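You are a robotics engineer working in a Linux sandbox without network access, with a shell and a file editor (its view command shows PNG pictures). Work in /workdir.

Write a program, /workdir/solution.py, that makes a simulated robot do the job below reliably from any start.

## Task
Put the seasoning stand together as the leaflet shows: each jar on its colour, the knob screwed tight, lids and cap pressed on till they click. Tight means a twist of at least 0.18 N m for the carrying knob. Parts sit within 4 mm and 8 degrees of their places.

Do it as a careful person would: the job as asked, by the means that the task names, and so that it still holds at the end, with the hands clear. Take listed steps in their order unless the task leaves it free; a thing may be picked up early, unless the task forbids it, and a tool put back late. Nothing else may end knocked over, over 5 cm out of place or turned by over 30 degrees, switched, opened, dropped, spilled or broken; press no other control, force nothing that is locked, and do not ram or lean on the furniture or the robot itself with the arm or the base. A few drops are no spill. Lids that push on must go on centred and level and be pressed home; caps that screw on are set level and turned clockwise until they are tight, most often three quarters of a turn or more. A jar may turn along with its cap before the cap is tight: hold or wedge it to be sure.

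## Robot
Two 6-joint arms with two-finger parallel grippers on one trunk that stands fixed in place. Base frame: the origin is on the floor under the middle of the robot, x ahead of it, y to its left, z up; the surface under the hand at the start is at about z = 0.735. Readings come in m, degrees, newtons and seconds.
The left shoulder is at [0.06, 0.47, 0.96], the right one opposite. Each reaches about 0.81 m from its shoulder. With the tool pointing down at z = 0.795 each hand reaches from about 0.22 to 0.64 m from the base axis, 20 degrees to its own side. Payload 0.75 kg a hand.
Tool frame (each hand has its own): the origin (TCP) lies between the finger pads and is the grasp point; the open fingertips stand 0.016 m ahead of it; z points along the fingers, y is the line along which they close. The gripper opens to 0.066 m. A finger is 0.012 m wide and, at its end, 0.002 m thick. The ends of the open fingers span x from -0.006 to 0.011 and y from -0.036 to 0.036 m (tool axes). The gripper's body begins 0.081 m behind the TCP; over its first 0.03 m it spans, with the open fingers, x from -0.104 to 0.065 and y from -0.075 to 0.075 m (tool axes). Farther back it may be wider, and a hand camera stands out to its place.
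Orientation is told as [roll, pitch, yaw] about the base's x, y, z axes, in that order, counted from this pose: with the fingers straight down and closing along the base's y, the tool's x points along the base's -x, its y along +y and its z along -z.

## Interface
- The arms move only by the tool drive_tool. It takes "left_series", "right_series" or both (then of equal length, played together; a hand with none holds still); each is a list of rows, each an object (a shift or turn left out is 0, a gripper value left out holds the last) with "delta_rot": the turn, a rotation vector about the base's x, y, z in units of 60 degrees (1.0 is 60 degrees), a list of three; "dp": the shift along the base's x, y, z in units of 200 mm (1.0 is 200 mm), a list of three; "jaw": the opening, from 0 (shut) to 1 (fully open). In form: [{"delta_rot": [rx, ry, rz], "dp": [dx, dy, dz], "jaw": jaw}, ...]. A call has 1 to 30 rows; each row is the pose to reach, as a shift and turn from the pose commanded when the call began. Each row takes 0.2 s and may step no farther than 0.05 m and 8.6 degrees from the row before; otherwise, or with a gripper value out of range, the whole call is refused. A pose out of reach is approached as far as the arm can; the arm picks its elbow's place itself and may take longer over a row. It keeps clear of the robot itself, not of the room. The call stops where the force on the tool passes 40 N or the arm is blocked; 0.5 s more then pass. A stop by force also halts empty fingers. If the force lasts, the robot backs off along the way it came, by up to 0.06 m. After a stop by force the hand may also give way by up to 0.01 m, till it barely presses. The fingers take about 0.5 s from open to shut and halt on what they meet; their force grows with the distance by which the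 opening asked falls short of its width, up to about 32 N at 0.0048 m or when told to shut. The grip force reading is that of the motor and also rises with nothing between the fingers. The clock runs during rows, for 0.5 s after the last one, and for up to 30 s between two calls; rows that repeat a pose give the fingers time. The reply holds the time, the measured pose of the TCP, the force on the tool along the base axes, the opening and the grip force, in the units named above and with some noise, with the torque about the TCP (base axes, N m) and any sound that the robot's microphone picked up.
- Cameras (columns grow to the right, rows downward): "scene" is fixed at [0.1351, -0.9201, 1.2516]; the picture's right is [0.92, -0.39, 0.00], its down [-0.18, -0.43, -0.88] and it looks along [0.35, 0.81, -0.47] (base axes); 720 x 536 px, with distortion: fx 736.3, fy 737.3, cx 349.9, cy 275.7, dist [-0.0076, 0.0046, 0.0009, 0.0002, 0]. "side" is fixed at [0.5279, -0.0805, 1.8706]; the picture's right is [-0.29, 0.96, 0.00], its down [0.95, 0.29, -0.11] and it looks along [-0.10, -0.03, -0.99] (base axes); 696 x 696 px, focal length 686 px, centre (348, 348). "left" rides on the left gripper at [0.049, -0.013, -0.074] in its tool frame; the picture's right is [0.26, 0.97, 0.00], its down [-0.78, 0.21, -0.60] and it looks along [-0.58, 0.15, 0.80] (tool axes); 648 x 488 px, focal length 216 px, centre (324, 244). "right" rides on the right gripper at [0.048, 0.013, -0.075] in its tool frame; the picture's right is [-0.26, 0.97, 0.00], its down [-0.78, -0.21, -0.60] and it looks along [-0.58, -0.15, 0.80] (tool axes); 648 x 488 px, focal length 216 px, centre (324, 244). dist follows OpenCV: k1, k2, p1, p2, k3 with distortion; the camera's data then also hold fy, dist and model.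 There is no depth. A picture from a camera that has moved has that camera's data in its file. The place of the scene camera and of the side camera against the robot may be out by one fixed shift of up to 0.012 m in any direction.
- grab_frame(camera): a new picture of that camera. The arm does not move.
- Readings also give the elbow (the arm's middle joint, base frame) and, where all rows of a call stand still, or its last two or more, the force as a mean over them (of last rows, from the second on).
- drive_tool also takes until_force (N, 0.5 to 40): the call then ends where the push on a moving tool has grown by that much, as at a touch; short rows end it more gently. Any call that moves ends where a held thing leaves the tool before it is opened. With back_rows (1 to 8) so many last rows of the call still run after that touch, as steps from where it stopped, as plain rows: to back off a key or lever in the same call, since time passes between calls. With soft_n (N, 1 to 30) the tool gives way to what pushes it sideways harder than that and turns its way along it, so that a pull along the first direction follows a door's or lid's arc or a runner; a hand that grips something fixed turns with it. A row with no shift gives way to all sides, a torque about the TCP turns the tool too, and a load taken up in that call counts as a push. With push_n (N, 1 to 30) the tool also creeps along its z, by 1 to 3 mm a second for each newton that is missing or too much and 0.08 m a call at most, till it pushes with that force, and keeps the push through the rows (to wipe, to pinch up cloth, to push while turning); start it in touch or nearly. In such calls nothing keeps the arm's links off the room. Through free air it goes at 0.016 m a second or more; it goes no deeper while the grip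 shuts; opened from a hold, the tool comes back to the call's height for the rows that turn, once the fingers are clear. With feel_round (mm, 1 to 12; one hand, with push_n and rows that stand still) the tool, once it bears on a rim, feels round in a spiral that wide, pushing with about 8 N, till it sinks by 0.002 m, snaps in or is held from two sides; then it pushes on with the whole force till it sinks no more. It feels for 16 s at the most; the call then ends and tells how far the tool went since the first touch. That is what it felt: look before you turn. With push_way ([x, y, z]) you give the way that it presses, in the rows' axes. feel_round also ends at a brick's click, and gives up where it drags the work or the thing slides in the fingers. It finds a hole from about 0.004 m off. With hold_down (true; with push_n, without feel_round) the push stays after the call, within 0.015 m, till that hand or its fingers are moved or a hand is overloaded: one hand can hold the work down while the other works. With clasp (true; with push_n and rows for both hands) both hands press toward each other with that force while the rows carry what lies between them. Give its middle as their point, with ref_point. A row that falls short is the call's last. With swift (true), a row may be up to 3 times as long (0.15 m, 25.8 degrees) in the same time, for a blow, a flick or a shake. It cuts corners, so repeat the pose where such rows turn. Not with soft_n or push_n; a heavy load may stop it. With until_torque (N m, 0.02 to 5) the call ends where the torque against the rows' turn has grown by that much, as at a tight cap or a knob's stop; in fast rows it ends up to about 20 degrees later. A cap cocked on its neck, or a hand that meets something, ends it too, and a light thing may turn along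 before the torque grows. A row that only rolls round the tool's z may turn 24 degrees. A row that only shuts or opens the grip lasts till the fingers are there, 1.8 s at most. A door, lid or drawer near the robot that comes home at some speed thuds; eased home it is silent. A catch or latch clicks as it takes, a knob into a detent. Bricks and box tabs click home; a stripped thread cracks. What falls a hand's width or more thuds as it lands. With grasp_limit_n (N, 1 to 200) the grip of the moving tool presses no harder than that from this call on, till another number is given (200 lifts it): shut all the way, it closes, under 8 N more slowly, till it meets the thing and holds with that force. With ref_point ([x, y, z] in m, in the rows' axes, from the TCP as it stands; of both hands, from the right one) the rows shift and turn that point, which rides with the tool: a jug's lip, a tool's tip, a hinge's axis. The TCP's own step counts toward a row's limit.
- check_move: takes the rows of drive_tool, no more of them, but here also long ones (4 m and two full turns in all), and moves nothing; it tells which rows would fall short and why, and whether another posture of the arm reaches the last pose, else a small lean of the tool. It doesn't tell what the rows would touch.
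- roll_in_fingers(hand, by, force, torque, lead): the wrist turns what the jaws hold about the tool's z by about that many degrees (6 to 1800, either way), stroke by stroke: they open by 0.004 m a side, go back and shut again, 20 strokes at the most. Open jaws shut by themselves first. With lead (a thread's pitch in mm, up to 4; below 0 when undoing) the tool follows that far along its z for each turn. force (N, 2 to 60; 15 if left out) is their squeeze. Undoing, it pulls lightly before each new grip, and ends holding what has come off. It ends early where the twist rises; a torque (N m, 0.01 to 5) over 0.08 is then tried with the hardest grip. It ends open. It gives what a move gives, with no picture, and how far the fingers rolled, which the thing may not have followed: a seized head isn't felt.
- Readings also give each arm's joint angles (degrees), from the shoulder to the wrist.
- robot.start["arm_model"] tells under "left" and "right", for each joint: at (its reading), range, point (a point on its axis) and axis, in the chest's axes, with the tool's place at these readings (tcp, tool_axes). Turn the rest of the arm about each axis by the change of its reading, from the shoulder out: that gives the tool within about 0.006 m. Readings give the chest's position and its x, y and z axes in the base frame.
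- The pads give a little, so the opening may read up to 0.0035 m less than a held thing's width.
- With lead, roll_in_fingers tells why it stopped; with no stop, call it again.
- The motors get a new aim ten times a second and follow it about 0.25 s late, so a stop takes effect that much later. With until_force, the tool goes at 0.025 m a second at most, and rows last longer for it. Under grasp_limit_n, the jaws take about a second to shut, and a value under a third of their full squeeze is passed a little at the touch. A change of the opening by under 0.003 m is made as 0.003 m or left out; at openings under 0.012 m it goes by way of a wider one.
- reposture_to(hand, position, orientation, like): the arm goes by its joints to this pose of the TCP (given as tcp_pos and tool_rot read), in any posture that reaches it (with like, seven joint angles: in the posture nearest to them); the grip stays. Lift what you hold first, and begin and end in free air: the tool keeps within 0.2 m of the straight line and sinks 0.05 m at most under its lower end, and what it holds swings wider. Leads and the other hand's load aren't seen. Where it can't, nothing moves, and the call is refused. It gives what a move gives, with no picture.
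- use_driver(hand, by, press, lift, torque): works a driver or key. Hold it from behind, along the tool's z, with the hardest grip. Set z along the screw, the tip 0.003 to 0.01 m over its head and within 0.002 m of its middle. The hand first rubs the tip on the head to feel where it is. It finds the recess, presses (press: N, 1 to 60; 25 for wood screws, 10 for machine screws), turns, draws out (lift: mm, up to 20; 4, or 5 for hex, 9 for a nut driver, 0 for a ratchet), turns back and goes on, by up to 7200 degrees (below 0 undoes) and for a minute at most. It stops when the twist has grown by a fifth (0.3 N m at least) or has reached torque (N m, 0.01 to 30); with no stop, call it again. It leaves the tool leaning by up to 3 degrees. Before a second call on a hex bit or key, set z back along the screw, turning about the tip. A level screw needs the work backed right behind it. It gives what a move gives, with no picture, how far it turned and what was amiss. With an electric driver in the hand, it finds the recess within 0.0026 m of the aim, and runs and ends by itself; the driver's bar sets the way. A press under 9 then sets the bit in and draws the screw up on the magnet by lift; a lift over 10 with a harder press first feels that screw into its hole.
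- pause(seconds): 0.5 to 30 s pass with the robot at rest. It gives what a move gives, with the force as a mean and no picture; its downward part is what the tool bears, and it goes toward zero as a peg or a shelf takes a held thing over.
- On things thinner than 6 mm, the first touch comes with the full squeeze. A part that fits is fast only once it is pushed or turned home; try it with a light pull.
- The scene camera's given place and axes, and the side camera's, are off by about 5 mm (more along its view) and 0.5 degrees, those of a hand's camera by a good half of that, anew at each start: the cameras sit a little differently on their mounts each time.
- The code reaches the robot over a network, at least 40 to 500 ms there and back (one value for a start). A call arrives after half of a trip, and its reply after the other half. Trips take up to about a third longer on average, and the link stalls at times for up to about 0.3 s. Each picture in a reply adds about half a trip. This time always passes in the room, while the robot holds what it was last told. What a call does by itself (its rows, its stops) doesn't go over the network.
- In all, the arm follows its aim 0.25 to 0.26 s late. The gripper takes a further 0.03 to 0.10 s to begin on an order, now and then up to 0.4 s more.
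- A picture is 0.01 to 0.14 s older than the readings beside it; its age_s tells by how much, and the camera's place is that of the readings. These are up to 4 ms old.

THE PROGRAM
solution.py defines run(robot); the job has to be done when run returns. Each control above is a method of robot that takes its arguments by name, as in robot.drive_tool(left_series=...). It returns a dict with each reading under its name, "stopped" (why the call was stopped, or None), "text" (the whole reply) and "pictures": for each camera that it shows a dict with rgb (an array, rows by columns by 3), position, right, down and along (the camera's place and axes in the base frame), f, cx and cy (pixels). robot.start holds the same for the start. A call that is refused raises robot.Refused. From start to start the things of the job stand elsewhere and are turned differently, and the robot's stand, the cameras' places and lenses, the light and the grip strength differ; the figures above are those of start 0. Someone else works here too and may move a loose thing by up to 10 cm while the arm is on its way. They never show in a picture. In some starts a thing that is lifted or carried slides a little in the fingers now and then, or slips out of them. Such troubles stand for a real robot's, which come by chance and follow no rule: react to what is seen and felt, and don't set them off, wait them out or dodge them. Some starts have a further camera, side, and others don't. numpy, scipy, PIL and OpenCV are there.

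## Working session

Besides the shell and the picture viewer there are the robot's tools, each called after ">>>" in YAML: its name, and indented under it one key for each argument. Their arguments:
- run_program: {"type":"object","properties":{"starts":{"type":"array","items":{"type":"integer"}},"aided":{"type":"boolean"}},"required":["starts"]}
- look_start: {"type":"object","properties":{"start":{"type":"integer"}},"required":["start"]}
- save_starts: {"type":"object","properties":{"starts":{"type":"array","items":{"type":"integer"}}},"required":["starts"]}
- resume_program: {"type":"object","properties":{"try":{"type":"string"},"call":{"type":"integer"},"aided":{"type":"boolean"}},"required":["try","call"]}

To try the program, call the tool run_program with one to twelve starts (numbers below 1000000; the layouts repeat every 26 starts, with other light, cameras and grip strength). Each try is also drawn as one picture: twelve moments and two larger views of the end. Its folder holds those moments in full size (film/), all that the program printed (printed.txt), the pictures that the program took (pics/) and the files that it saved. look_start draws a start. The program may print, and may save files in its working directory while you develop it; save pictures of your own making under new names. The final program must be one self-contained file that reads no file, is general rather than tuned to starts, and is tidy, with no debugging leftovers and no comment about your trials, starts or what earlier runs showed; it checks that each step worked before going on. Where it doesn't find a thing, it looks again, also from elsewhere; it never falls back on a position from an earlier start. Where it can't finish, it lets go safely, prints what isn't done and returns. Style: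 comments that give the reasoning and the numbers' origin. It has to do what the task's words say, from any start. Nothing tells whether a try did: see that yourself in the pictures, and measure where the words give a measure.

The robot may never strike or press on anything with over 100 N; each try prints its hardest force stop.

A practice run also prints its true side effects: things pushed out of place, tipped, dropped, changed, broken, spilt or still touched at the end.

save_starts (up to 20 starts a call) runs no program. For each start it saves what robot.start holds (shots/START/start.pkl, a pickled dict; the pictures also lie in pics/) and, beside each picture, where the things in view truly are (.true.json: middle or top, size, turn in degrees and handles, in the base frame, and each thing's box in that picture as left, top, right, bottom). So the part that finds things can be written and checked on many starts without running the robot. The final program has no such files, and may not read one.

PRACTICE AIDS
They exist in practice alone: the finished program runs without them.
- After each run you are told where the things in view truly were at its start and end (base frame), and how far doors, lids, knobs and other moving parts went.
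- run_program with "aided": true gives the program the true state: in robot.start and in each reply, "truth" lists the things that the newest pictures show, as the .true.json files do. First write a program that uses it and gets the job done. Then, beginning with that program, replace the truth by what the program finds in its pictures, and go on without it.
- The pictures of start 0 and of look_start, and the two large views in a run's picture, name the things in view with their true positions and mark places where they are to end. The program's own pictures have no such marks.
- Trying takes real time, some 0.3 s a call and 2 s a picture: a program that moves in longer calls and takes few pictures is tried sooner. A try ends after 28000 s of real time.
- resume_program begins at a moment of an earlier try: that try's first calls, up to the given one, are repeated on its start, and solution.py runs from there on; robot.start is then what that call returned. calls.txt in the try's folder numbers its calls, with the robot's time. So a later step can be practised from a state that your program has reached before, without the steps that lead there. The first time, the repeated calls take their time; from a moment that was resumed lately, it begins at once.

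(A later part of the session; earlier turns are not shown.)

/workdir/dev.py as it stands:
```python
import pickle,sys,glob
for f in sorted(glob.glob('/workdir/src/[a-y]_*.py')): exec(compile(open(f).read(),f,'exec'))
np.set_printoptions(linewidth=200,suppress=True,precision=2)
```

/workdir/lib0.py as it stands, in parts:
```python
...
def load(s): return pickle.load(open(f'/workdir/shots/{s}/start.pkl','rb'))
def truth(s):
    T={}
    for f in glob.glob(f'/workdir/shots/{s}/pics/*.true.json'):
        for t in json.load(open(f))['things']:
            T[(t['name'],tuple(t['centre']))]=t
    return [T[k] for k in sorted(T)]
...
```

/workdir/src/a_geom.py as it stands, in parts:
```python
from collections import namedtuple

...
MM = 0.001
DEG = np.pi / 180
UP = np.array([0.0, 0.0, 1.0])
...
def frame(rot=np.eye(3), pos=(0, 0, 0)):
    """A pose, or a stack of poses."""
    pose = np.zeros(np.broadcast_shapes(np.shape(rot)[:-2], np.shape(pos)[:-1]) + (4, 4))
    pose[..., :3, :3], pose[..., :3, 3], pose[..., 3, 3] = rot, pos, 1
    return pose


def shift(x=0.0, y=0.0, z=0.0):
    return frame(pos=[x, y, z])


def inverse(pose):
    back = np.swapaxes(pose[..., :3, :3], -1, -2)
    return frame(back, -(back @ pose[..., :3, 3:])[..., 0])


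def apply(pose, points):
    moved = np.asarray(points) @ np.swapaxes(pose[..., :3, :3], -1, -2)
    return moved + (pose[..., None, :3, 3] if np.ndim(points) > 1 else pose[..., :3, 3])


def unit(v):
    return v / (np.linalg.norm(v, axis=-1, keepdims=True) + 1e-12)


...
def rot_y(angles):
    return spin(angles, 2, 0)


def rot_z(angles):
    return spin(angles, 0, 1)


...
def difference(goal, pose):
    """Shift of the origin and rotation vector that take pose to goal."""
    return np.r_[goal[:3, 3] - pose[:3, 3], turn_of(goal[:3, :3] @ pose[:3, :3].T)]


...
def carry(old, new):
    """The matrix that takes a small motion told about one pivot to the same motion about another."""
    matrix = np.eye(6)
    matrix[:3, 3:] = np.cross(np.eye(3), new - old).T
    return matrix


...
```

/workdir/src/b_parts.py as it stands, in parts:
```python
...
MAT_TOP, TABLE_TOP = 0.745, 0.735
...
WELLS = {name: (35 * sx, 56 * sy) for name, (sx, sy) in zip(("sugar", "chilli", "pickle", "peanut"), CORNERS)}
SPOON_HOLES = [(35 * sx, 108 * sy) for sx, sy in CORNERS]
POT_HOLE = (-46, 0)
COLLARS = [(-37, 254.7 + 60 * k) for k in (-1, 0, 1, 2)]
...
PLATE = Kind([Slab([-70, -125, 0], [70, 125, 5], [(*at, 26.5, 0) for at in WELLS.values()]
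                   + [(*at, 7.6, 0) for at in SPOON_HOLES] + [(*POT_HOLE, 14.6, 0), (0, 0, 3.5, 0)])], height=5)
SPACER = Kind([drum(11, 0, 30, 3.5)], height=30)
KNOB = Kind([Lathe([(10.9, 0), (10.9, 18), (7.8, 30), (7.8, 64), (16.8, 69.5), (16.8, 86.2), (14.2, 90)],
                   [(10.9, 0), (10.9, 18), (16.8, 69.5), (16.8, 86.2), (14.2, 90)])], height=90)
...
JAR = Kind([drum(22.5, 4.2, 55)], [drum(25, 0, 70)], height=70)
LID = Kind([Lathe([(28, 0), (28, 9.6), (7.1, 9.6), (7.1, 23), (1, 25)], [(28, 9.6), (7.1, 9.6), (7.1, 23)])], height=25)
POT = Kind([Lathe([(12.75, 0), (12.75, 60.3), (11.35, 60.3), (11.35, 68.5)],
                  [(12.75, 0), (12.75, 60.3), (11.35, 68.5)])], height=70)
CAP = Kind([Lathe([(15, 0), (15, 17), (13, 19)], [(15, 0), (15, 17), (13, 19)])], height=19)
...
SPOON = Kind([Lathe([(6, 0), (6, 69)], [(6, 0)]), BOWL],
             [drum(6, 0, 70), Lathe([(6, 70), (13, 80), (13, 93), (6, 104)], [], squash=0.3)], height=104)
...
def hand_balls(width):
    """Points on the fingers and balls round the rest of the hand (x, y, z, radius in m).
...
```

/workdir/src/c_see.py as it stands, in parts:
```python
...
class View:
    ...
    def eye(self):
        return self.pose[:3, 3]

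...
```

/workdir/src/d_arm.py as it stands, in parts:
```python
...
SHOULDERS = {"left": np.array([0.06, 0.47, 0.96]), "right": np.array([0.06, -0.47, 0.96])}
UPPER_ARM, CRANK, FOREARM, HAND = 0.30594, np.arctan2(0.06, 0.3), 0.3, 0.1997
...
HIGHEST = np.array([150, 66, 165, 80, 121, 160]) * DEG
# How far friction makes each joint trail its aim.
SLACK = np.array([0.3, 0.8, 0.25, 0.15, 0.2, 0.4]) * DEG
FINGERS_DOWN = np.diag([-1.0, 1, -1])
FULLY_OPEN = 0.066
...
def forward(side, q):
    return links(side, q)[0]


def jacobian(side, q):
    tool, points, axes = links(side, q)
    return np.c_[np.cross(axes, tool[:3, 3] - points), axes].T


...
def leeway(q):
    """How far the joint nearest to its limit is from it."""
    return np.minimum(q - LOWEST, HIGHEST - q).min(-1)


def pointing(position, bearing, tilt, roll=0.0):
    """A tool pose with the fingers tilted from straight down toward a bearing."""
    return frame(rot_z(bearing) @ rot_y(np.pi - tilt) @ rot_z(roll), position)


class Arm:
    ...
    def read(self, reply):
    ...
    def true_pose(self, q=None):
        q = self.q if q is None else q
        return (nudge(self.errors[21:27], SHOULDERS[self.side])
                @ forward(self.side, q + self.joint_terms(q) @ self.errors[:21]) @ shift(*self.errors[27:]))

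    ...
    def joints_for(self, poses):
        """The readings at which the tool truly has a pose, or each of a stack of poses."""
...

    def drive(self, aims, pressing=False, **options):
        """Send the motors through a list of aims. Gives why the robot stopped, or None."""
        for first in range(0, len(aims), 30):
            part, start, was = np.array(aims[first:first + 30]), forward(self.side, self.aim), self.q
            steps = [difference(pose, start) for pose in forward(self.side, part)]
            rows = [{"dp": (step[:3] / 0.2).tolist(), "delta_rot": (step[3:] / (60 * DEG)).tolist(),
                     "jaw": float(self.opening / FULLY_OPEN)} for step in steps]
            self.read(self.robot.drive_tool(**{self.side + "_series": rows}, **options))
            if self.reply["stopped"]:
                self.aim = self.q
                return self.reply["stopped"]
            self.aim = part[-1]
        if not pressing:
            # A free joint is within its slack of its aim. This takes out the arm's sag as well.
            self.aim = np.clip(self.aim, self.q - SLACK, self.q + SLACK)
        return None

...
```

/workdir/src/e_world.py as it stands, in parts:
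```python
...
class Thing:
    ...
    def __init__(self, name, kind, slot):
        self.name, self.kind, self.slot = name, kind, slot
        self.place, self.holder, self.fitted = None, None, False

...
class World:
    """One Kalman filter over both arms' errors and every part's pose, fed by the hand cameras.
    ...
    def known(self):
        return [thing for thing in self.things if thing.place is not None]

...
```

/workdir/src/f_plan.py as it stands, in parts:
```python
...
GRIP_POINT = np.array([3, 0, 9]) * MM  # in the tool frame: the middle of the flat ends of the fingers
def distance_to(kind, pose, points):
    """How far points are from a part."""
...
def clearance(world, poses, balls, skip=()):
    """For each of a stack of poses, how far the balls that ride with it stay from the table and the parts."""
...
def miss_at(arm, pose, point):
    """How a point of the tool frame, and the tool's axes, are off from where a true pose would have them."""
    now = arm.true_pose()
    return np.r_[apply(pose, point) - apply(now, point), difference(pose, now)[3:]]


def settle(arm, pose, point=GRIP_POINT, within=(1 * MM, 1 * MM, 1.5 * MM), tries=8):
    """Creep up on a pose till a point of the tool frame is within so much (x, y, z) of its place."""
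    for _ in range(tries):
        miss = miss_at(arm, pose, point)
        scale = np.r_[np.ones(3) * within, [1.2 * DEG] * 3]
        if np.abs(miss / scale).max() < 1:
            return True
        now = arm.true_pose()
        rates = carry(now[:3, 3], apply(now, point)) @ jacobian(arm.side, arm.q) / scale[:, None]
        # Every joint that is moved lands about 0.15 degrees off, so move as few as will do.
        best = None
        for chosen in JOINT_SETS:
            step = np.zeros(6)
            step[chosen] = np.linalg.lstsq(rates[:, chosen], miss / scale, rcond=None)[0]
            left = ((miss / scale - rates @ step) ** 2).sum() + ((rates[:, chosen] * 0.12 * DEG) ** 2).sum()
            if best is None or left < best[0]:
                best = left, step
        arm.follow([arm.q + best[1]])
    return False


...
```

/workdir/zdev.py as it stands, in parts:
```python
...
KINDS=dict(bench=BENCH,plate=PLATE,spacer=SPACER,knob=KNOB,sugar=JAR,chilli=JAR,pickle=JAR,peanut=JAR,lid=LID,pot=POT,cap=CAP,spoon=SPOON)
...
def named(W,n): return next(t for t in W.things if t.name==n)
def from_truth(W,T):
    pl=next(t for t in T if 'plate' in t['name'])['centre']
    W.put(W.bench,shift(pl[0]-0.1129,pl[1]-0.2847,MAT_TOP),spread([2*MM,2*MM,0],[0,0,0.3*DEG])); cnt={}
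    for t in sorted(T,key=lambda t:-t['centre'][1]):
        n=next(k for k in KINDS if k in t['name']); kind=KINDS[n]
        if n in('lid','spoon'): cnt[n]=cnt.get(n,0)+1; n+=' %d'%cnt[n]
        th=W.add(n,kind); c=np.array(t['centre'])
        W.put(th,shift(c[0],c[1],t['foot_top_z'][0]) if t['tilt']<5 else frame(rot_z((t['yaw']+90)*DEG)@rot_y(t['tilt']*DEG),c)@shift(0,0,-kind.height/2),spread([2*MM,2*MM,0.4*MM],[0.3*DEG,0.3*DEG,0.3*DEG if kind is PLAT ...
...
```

```bash
cd /workdir && python - <<'EOF'
s=open('src/d_arm.py').read()
s=s.replace('''# How far friction makes each joint trail its aim.
SLACK = np.array([0.3, 0.8, 0.25, 0.15, 0.2, 0.4]) * DEG
''','''# A joint that sticks breaks away only for a step of this size; sliding, it lands about this far off.
LEAST_STEP = np.array([0.18, 0.12, 0.2, 0.1, 0.1, 0.15]) * DEG
LANDING = np.array([0.09, 0.15, 0.2, 0.0, 0.0, 0.0]) * DEG
''')
i=s.index('    def drive')
s=s[:i]+'''    def slack(self, q):
        """How far friction makes each sliding joint trail its aim; at the shoulder it grows with the reach."""
        reach = np.linalg.norm((forward(self.side, q)[:3, 3] - SHOULDERS[self.side])[:2])
        return np.array([0.26, 0.1 + 1.33 * reach, 0.3, 0.05, 0.05, 0.19]) * DEG

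    def drive(self, aims, **options):
        """Send the motors through a list of aims. Gives why the robot stopped, or None."""
        for first in range(0, len(aims), 30):
            part, start = np.array(aims[first:first + 30]), forward(self.side, self.aim)
            steps = [difference(pose, start) for pose in forward(self.side, part)]
            rows = [{"dp": (step[:3] / 0.2).tolist(), "delta_rot": (step[3:] / (60 * DEG)).tolist(),
                     "jaw": float(self.opening / FULLY_OPEN)} for step in steps]
            self.read(self.robot.drive_tool(**{self.side + "_series": rows}, **options))
            if self.reply["stopped"]:
                self.aim = self.q
                return self.reply["stopped"]
            self.aim = part[-1]
        return None

    def follow(self, path, touching=False, **options):
        """Take the joints through a list of postures. Each is aimed ahead by its slack, or not at all if it is to stay."""
        was, turned_at, ways, aims = self.q, self.q, np.zeros(6), []
        for q in path:
            gone = q - turned_at
            fresh = (np.abs(gone) > 0.6 * LEAST_STEP) | (gone * ways > 0)
            ways, turned_at = np.where(fresh, np.sign(gone), ways), np.where(fresh, q, turned_at)
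            aims.append(turned_at + ways * self.slack(q))
        stopped = self.drive(aims, **options)
        if not stopped and not touching:
            # The robot tells no aim, and the arm sags under it: where the joints landed shows what it amounts to.
            slack, moved = self.slack(self.q), (self.q - was) * ways
            trust = np.where(np.abs(moved) > 3 * DEG, 0.9, np.where(moved > 0.12 * DEG, 0.4, 0))
            self.aim = self.aim + trust * (self.q + ways * slack - self.aim)
            self.aim = np.clip(self.aim, self.q - slack - LEAST_STEP, self.q + slack + LEAST_STEP)
        return stopped

    def grip(self, opening, **options):
        self.opening = float(np.clip(opening, 0, FULLY_OPEN))
        return self.drive([self.aim] * 2, **options)
'''
open('src/d_arm.py','w').write(s)
s=open('src/f_plan.py').read()
i=s.index('def settle')
s=s[:i]+'''def inch(arm, pose, point, within, **options):
    """One small move that brings a point of the tool frame to its place, as near as friction lets it.

    The three big joints move in jumps, so they stay put where the wrist can make up for them.
    """
    scale, now = np.r_[np.ones(3) * within, [1.0 * DEG] * 3], arm.true_pose()
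    miss = miss_at(arm, pose, point) / scale
    rates = carry(now[:3, 3], apply(now, point)) @ jacobian(arm.side, arm.q) / scale[:, None]
    choices = []
    for used in itertools.product((0, 1), repeat=3):
        free = np.r_[used, 1, 1, 1]
        step = np.linalg.lstsq(rates * free, miss, rcond=1e-6)[0] * free
        if (np.abs(step) >= LEAST_STEP * free)[:3].all():
            choices.append((((miss - rates @ step) ** 2).sum() + ((rates * LANDING * free) ** 2).sum(), used, step))
    step = min(choices)[2]
    count = int(max(np.linalg.norm(miss[:3] * scale[:3]) / (6 * MM), np.abs(step).max() / (3 * DEG))) + 1
    return arm.follow([arm.q + step * k / count for k in range(1, count + 1)], **options)


def settle(arm, pose, point=GRIP_POINT, within=1.2 * MM, tries=6, **options):
    """Creep up on a pose till a point of the tool frame is within so much (x, y, z) of its place."""
    for left in range(tries, -1, -1):
        miss = miss_at(arm, pose, point)
        if (np.abs(miss[:3]) < within).all() and np.linalg.norm(miss[3:]) < 1.6 * DEG:
            return True
        if not left or inch(arm, pose, point, within, **options):
            return False
'''
open('src/f_plan.py','w').write(s)
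s=open('src/a_geom.py').read()
s=s.replace('from collections','import itertools\nfrom collections')
open('src/a_geom.py','w').write(s)
EOF
cat > src/g_grip.py <<'EOF'


# ---------------------------------------------------------------- choosing grips
# Neither arm reaches everything, and parts may lie on their side. So a part may have to be set down
# on the way, and taken again differently or by the other hand.

# Where a part rests, and the heights above it at which its foot passes into something narrow.
Spot = namedtuple("Spot", "pose mouths", defaults=[()])
# The tool's pose in the part's frame, the width between the fingers, and what speaks against it.
Grip = namedtuple("Grip", "pose width cost")
SPINS = frame(rot_z(np.arange(24) * 15 * DEG))
BACK_OFF = 45 * MM  # along the fingers, to come free of a part
HOVER = 10 * MM


def grips_of(kind, places, pitches=range(-70, 71, 10)):
    """Grips at (point, bearing of the pitch, width, cost), at each pitch at which the hand clears the part."""
    found = []
    for point, bearing, width, cost in places:
        for pitch in pitches:
            pose = pointing(np.array(point) * MM, bearing * DEG, pitch * DEG) @ shift(*-GRIP_POINT)
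            balls = hand_balls((width + 6) * MM)
            if (distance_to(kind, np.eye(4), apply(pose, balls[:, :3])) - balls[:, 3]).min() > 0.5 * MM:
                found.append(Grip(pose, width * MM, cost + (pitch / 90) ** 2))
    return found


def on_axis(*places):
    return [((0, 0, height), 0, width, cost) for height, width, cost in places]


GRIPS = {
    SPACER: grips_of(SPACER, on_axis((19, 22, 0))),
    KNOB: grips_of(KNOB, on_axis((79, 33.6, 0), (50, 15.6, 0.2)), range(-90, 91, 10)),
    JAR: grips_of(JAR, on_axis((58, 50, 0), (42, 50, 0.1))),
    LID: grips_of(LID, on_axis((19.5, 14.2, 0))),
    POT: grips_of(POT, on_axis((56, 25.5, 0))),
    CAP: grips_of(CAP, on_axis((12.5, 30, 0))),
    SPOON: grips_of(SPOON, [((0, 0, 61), bearing, 12, 0) for bearing in range(0, 360, 15)]),
    # The plate is taken by a web between two holes, or between a hole and its edge.
    PLATE: grips_of(PLATE, [(point, bearing + half, width, cost) for half in (0, 180) for point, bearing, width, cost in (
        ((-10.4, 24.6, 5), -55.3, 57.4, 0), ((-10.4, -24.6, 5), 55.3, 57.4, 0), ((0, 56, 5), -90, 17, 0.3),
        ((0, -56, 5), 90, 17, 0.3), ((-35, 0, 5), 0, 59, 0.1))], range(-50, 51, 5)),
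}


def spins_of(kind):
    return SPINS[:1] if kind in (PLATE, SPOON) else SPINS


def squared(kind, pose):
    """A round part's pose, spun about its axis so that one of its grips closes level."""
    if kind in (PLATE, SPOON):
        return pose
    axis = pose[:3, 2]
    across = unit(np.cross(axis, UP if abs(axis[2]) < 0.995 else [1, 0, 0]))
    return frame(np.array([np.cross(across, axis), across, axis]).T, pose[:3, 3])


def lift_of(spot):
    return max(spot.mouths, default=15 * MM) + HOVER


def posture_costs(arm, tools, lift):
    """What speaks against the arm taking each pose, lifting from it and backing off: infinite if it can't."""
    q = arm.joints_for(np.stack([tools, shift(0, 0, lift) @ tools, tools @ shift(0, 0, -BACK_OFF)]))
    room, bend = leeway(q).min(0), (q[..., 2] - CRANK).min(0).clip(DEG)
    tilt = np.arccos(-tools[..., 2, 2].clip(-1, 1))
    # A nearly straight elbow magnifies the motors' tremor.
    cost = ((tilt / (60 * DEG)) ** 2 + (22 * DEG / bend) ** 2 + 0.3 * (q[0, ..., 5] / (90 * DEG)) ** 2
            + 0.3 * (q[0, ..., 3] / (45 * DEG)) ** 2 + np.exp(-room.clip(0) / (4 * DEG)))
    return np.where(room > 0, cost, np.inf)


def crowding(world, thing, tools, width, spot):
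    """What the neighbours have against each tool pose, and the opening that suits it best."""
    stations = tools[:, None] @ frame(pos=np.outer([0, 0.25, 0.6, 1], [0, 0, -BACK_OFF]))
    lifted = frame(pos=np.outer([0.4, 1], [0, 0, lift_of(spot)])) @ tools[:, None]
    loaded = clearance(world, lifted, hand_balls(width), [thing]).min(1)
    costs, openings = [], np.minimum(width + np.array([16, 9]) * MM, FULLY_OPEN)
    for opening, narrow in zip(openings, (0, 0.25)):
        room = np.minimum(clearance(world, stations, hand_balls(opening), [thing]).min(1), loaded)
        costs.append(np.where(room > 1 * MM, narrow + (4.5 * MM / room.clip(1 * MM)) ** 2, np.inf))
    return np.min(costs, 0), openings[np.argmin(costs, 0)]


def best_hold(world, thing, arm, grip, spot):
    """The cost of a grip at a spot, with the tool's pose in the part's frame and the opening."""
    poses = spins_of(thing.kind) @ grip.pose
    costs = posture_costs(arm, spot.pose @ poses, lift_of(spot))
    order = [k for k in np.argsort(costs) if np.isfinite(costs[k])]
    best = np.inf, poses[0], FULLY_OPEN
    for batch in (order[:3], order[3:9], order[9:]):
        if batch and costs[batch[0]] < best[0] - 0.2:
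            more, openings = crowding(world, thing, spot.pose @ poses[batch], grip.width, spot)
            k = np.argmin(costs[batch] + more)
            best = min(best, (costs[batch[k]] + more[k], poses[batch[k]], openings[k]), key=lambda hold: hold[0])
    return best


def plan_move(world, thing, goal, stops, barred=()):
    """The cheapest chain of up to three moves to the goal, by way of the spots that stops() lists.

    Gives the first move (arm, grip, opening, where to) and the chain's cost. The neighbours are costly to
    check, so that is done only for the chain that seems best, till the best is one that has been checked.
    """
    choices = [(arm, grip) for arm in world.arms for grip in GRIPS[thing.kind]]
    tools = spins_of(thing.kind) @ np.array([grip.pose for grip in GRIPS[thing.kind]])[:, None]
    own = np.array([grip.cost + 1.5 + 3 * barred.count((arm, id(grip))) for arm, grip in choices])
    spots, holds = [Spot(squared(thing.kind, thing.pose), thing.mouths), goal], {}
    costs = np.zeros((0, len(choices)))
    for lap in range(2):
        costs = np.vstack([costs] + [np.concatenate([posture_costs(arm, spot.pose @ tools, lift_of(spot)).min(1)
                                                     for arm in world.arms]) for spot in spots[len(costs):]])
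        while True:
            edges = (costs[:, None] + costs[None] + own).min(2)
            np.fill_diagonal(edges, 0)
            chains = edges[0][:, None] + edges + edges[:, 1]
            a, b = np.unravel_index(chains.argmin(), chains.shape)
            chain = list(dict.fromkeys([0, a, b, 1]))
            moves = [(i, j, np.argmin(costs[i] + costs[j] + own)) for i, j in zip(chain, chain[1:])]
            unchecked = [(k, g) for i, j, g in moves for k in (i, j) if (k, g) not in holds]
            if not unchecked or not np.isfinite(chains[a, b]):
                break
            for k, g in unchecked:
                holds[k, g] = best_hold(world, thing, *choices[g], spots[k])
                costs[k, g] = holds[k, g][0]
        if chains[a, b] < 4.5 or lap:
            break
        spots += stops()
    if not np.isfinite(chains[a, b]):
        return None
    (_, j, g), (arm, grip) = moves[0], choices[moves[0][2]]
    return Move(arm, grip, inverse(thing.pose) @ spots[0].pose @ holds[0, g][1], holds[0, g][2], spots[j], chains[a, b])


Move = namedtuple("Move", "arm grip tool opening to cost")


def parking_spots(world, thing):
    """Free places on the bare table between the robot and the mat."""
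    found = []
    ways = [np.eye(3)]
    if thing.pose[2, 2] < 0.5:
        ways += [rot_z(bearing * DEG) @ rot_y(np.arccos(thing.pose[2, 2])) for bearing in range(0, 360, 45)]
    for x, y, rot in itertools.product((0.29, 0.335), np.arange(-0.24, 0.25, 0.06), ways):
        points = apply(frame(rot), thing.kind.skin - thing.kind.middle)
        pose = frame(rot, [x, y, TABLE_TOP - points[:, 2].min()]) @ shift(*-thing.kind.middle)
        others = [other for other in world.known() if other is not thing]
        if min(distance_to(other.kind, other.pose, apply(pose, thing.kind.skin)).min() for other in others) > 20 * MM:
            found.append(Spot(squared(thing.kind, pose)))
    return found
EOF
sed -i 's/self.place, self.holder, self.fitted = None, None, False/self.place, self.holder, self.mouths = None, None, ()/' src/e_world.py
cat > t2.py <<'EOF'
from dev import *
exec(open('zdev.py').read())
import lib0,time
def world(s):
    class R: start=lib0.load(s)
    W=World(R); from_truth(W,lib0.truth(s)); return W
def desc(W,t,m):
    if m is None: return 'NONE'
    T=t.pose@m.tool; q=m.arm.joints_for(T); gp=apply(m.grip.pose,GRIP_POINT)
    return '%s at%s pitch %d q%s op %d cost %.1f to %s z%.1f'%(m.arm.side,(gp/MM).round(),round(np.arcsin(-m.grip.pose[2,0])/DEG),(q/DEG).round(),m.opening/MM,m.cost,(m.to.pose[:3,3]/MM).round(),m.to.pose[2,2])
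if __name__=='__main__':
  print({k:len(GRIPS[v]) for k,v in KINDS.items() if v in GRIPS})
  for s in map(int,sys.argv[1:]):
    W=world(s); B=lambda x,y,z:W.bench.pose@shift(x*MM,y*MM,z*MM); print('start',s)
    steps=[('spacer',Spot(B(0,0,19.5),(47.7*MM,))),('plate',Spot(B(0,0,49.5),(17.7*MM,))),('knob',Spot(B(0,0,54.5),(12.7*MM,)))]+[(n,Spot(B(*WELLS[n],10),(44.5*MM,9.5*MM))) for n in WELLS]
    steps+=[('lid %d'%(k+1),Spot(B(*WELLS[n],73),(7*MM,))) for k,n in enumerate(('chilli','peanut','pickle','sugar'))]+[('spoon %d'%(4-k),Spot(B(*SPOON_HOLES[j],10),(44.5*MM,9.5*MM))) for k,j in enumerate((2,0,3,1))]+[('pot',Spot(B(*POT_HOLE,10),(44.5*MM,9.5*MM)))]
    for n,goal in steps:
        t=named(W,n)
        stops=(lambda:parking_spots(W,t)) if t.kind is not SPOON else (lambda:[Spot(B(*at,z)@frame(rot_z(a*DEG)),mo) for at,z,mo in [(c,0,(15.5*MM,)) for c in COLLARS]+[(c,10,(44.5*MM,9.5*MM)) for c in SPOON_HOLES] for a in range(0,360,30) if all(np.linalg.norm(o.pose[:2,3]-B(*at,z)[:2,3])>0.01 for o in W.things if o is not t)])
        for k in range(3):
            t0=time.time(); m=plan_move(W,t,goal,stops); print(' ',n,desc(W,t,m),'%.1fs'%(time.time()-t0))
            if m is None or m.to is goal: break
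            t.place=m.to.pose; t.mouths=m.to.mouths
        t.place=goal.pose
EOF
export OMP_NUM_THREADS=1 OPENBLAS_NUM_THREADS=1; python t2.py 1 13
```

```text
{'plate': 152, 'spacer': 15, 'knob': 25, 'sugar': 30, 'chilli': 30, 'pickle': 30, 'peanut': 30, 'lid': 15, 'pot': 15, 'cap': 15, 'spoon': 72}
start 1
  spacer right at[ 0.  0. 19.] pitch 10 q[ 38.  29. 112.  14.  33. -63.] op 38 cost 2.7 to [482. -56. 764.] z1.0 0.1s
  plate left at[-10.  25.   5.] pitch 25 q[-17.  45.  81. -26.  37.  56.] op 66 cost 2.7 to [482. -56. 794.] z1.0 0.0s
  knob right at[ 0.  0. 79.] pitch 20 q[28. 29. 97.  1. 35. -3.] op 49 cost 2.1 to [482. -56. 800.] z1.0 0.0s
  sugar right at[ 0.  0. 58.] pitch 0 q[  4.  22. 111.  -0.  47.   4.] op 66 cost 2.2 to [ 447. -112.  755.] z1.0 0.3s
  chilli right at[ 0.  0. 58.] pitch -20 q[34. 33. 97.  1. 70.  3.] op 66 cost 3.4 to [447.   0. 755.] z1.0 0.3s
  pickle right at[ 0.  0. 58.] pitch 10 q[ 7. 32. 93.  2. 45. -9.] op 66 cost 3.2 to [ 517. -112.  755.] z1.0 0.5s
  peanut right at[ 0.  0. 58.] pitch 0 q[19. 39. 80. -0. 61.  4.] op 66 cost 6.6 to [ 290. -180.  735.] z1.0 0.8s
  peanut left at[ 0.  0. 58.] pitch 40 q[-69.  57.  57.  -8.  27.  11.] op 66 cost 4.9 to [517.   0. 755.] z1.0 0.6s
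  lid 1 right at[ 0.  0. 20.] pitch 30 q[ 28.  63.  46.  12.  43. -24.] op 30 cost 4.5 to [447.   0. 818.] z1.0 0.1s
  lid 2 right at[ 0.  0. 19.] pitch 20 q[ 22.  53.  64.   4.  44. -11.] op 30 cost 6.3 to [335. -60. 735.] z1.0 0.5s
  lid 2 left at[ 0.  0. 20.] pitch 30 q[-63.  47.  81.   4.  22.  -7.] op 30 cost 3.9 to [517.   0. 818.] z1.0 0.2s
  lid 3 right at[ 0.  0. 20.] pitch 10 q[16. 54. 59. -0. 57.  1.] op 30 cost 2.9 to [ 517. -112.  818.] z1.0 0.1s
  lid 4 right at[ 0.  0. 20.] pitch 10 q[ 2. 51. 65. -0. 54.  2.] op 30 cost 2.7 to [ 447. -112.  818.] z1.0 0.3s
  spoon 4 left at[ 0.  0. 61.] pitch -60 q[-62.  48.  86.  66.  71.  50.] op 28 cost 23.3 to [447.  52. 755.] z1.0 0.5s
  spoon 4 right at[ 0.  0. 61.] pitch -60 q[ 69.  61.  55. -69.  60. -75.] op 21 cost 16.1 to [ 517. -164.  755.] z1.0 0.2s
  spoon 4 right at[ 0.  0. 61.] pitch -60 q[15. 46. 88. 76. 59. 54.] op 28 cost 7.5 to [ 517. -164.  755.] z1.0 0.1s
  spoon 3 left at[ 0.  0. 61.] pitch -60 q[-58.  42. 101.  72.  65.  42.] op 28 cost 20.0 to [445. 199. 745.] z1.0 0.4s
  spoon 3 left at[ 0.  0. 61.] pitch -60 q[-57.  47.  87.  60.  77.  45.] op 28 cost 14.0 to [447.  52. 755.] z1.0 0.2s
  spoon 3 right at[ 0.  0. 61.] pitch -60 q[ 69.  61.  55. -69.  60. -75.] op 21 cost 7.9 to [ 447. -164.  755.] z1.0 0.1s
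  spoon 2 left at[ 0.  0. 61.] pitch -60 q[-51.  47.  88.  54.  82.  41.] op 28 cost 12.5 to [445. 139. 745.] z1.0 0.2s
  spoon 2 left at[ 0.  0. 61.] pitch -60 q[-21.  61.  59. -53.  93. -53.] op 28 cost 6.8 to [517.  52. 755.] z1.0 0.1s
  spoon 1 left at[ 0.  0. 61.] pitch -60 q[  1.  48.  87. -48.  88. -38.] op 28 cost 5.9 to [447.  52. 755.] z1.0 0.1s
  pot left at[ 0.  0. 56.] pitch 50 q[-32.  63.  49. -28.  22.  35.] op 41 cost 8.2 to [436. -56. 755.] z1.0 0.7s
start 13
  spacer right at[ 0.  0. 19.] pitch 10 q[ 31.  25. 120.  -0.  25.   1.] op 38 cost 2.5 to [ 532. -106.  764.] z1.0 0.0s
  plate NONE 0.8s
  knob right at[ 0.  0. 50.] pitch -70 q[ 25.  58.  53. -15.  73. 109.] op 31 cost 6.4 to [ 532. -106.  800.] z1.0 1.0s
  sugar right at[ 0.  0. 58.] pitch 0 q[ -7.  23. 108.   0.  48.  -7.] op 66 cost 2.2 to [ 497. -162.  755.] z1.0 0.3s
  chilli right at[ 0.  0. 58.] pitch 20 q[  9.  21. 115.   5.  24. -10.] op 66 cost 3.1 to [497. -50. 755.] z1.0 0.2s
  pickle right at[ 0.  0. 58.] pitch 20 q[  1.  31.  98.   9.  32. -20.] op 66 cost 3.8 to [ 567. -162.  755.] z1.0 0.4s
  peanut NONE 0.6s
  lid 1 right at[ 0.  0. 20.] pitch 30 q[24. 63. 46.  4. 41. -8.] op 23 cost 5.7 to [497. -50. 818.] z1.0 0.3s
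  lid 2 right at[ 0.  0. 20.] pitch 40 q[ 11.  54.  68.  44.  30. -67.] op 30 cost 6.6 to [567. -50. 818.] z1.0 0.2s
  lid 3 right at[ 0.  0. 19.] pitch 20 q[  7.  56.  57.   4.  47. -10.] op 30 cost 3.3 to [ 567. -162.  818.] z1.0 0.1s
  lid 4 right at[ 0.  0. 19.] pitch 20 q[ -4.  55.  58.  -5.  58. -47.] op 30 cost 3.4 to [ 497. -162.  818.] z1.0 0.2s
  spoon 4 NONE 0.4s
  spoon 3 left at[ 0.  0. 61.] pitch -60 q[-56.  51.  80.  69.  68.  54.] op 28 cost 21.4 to [495.  89. 745.] z1.0 0.3s
  spoon 3 left at[ 0.  0. 61.] pitch -60 q[-59.  51.  79.  75.  60.  58.] op 28 cost 15.1 to [497.   2. 755.] z1.0 0.1s
  spoon 3 right at[ 0.  0. 61.] pitch -60 q[ 62.  56.  66. -75.  52. -71.] op 21 cost 7.9 to [ 497. -214.  755.] z1.0 0.1s
  spoon 2 NONE 0.1s
  spoon 1 left at[ 0.  0. 61.] pitch -60 q[ -3.  49.  85. -60.  78. -47.] op 28 cost 6.5 to [497.   2. 755.] z1.0 0.1s
  pot NONE 0.1s
```

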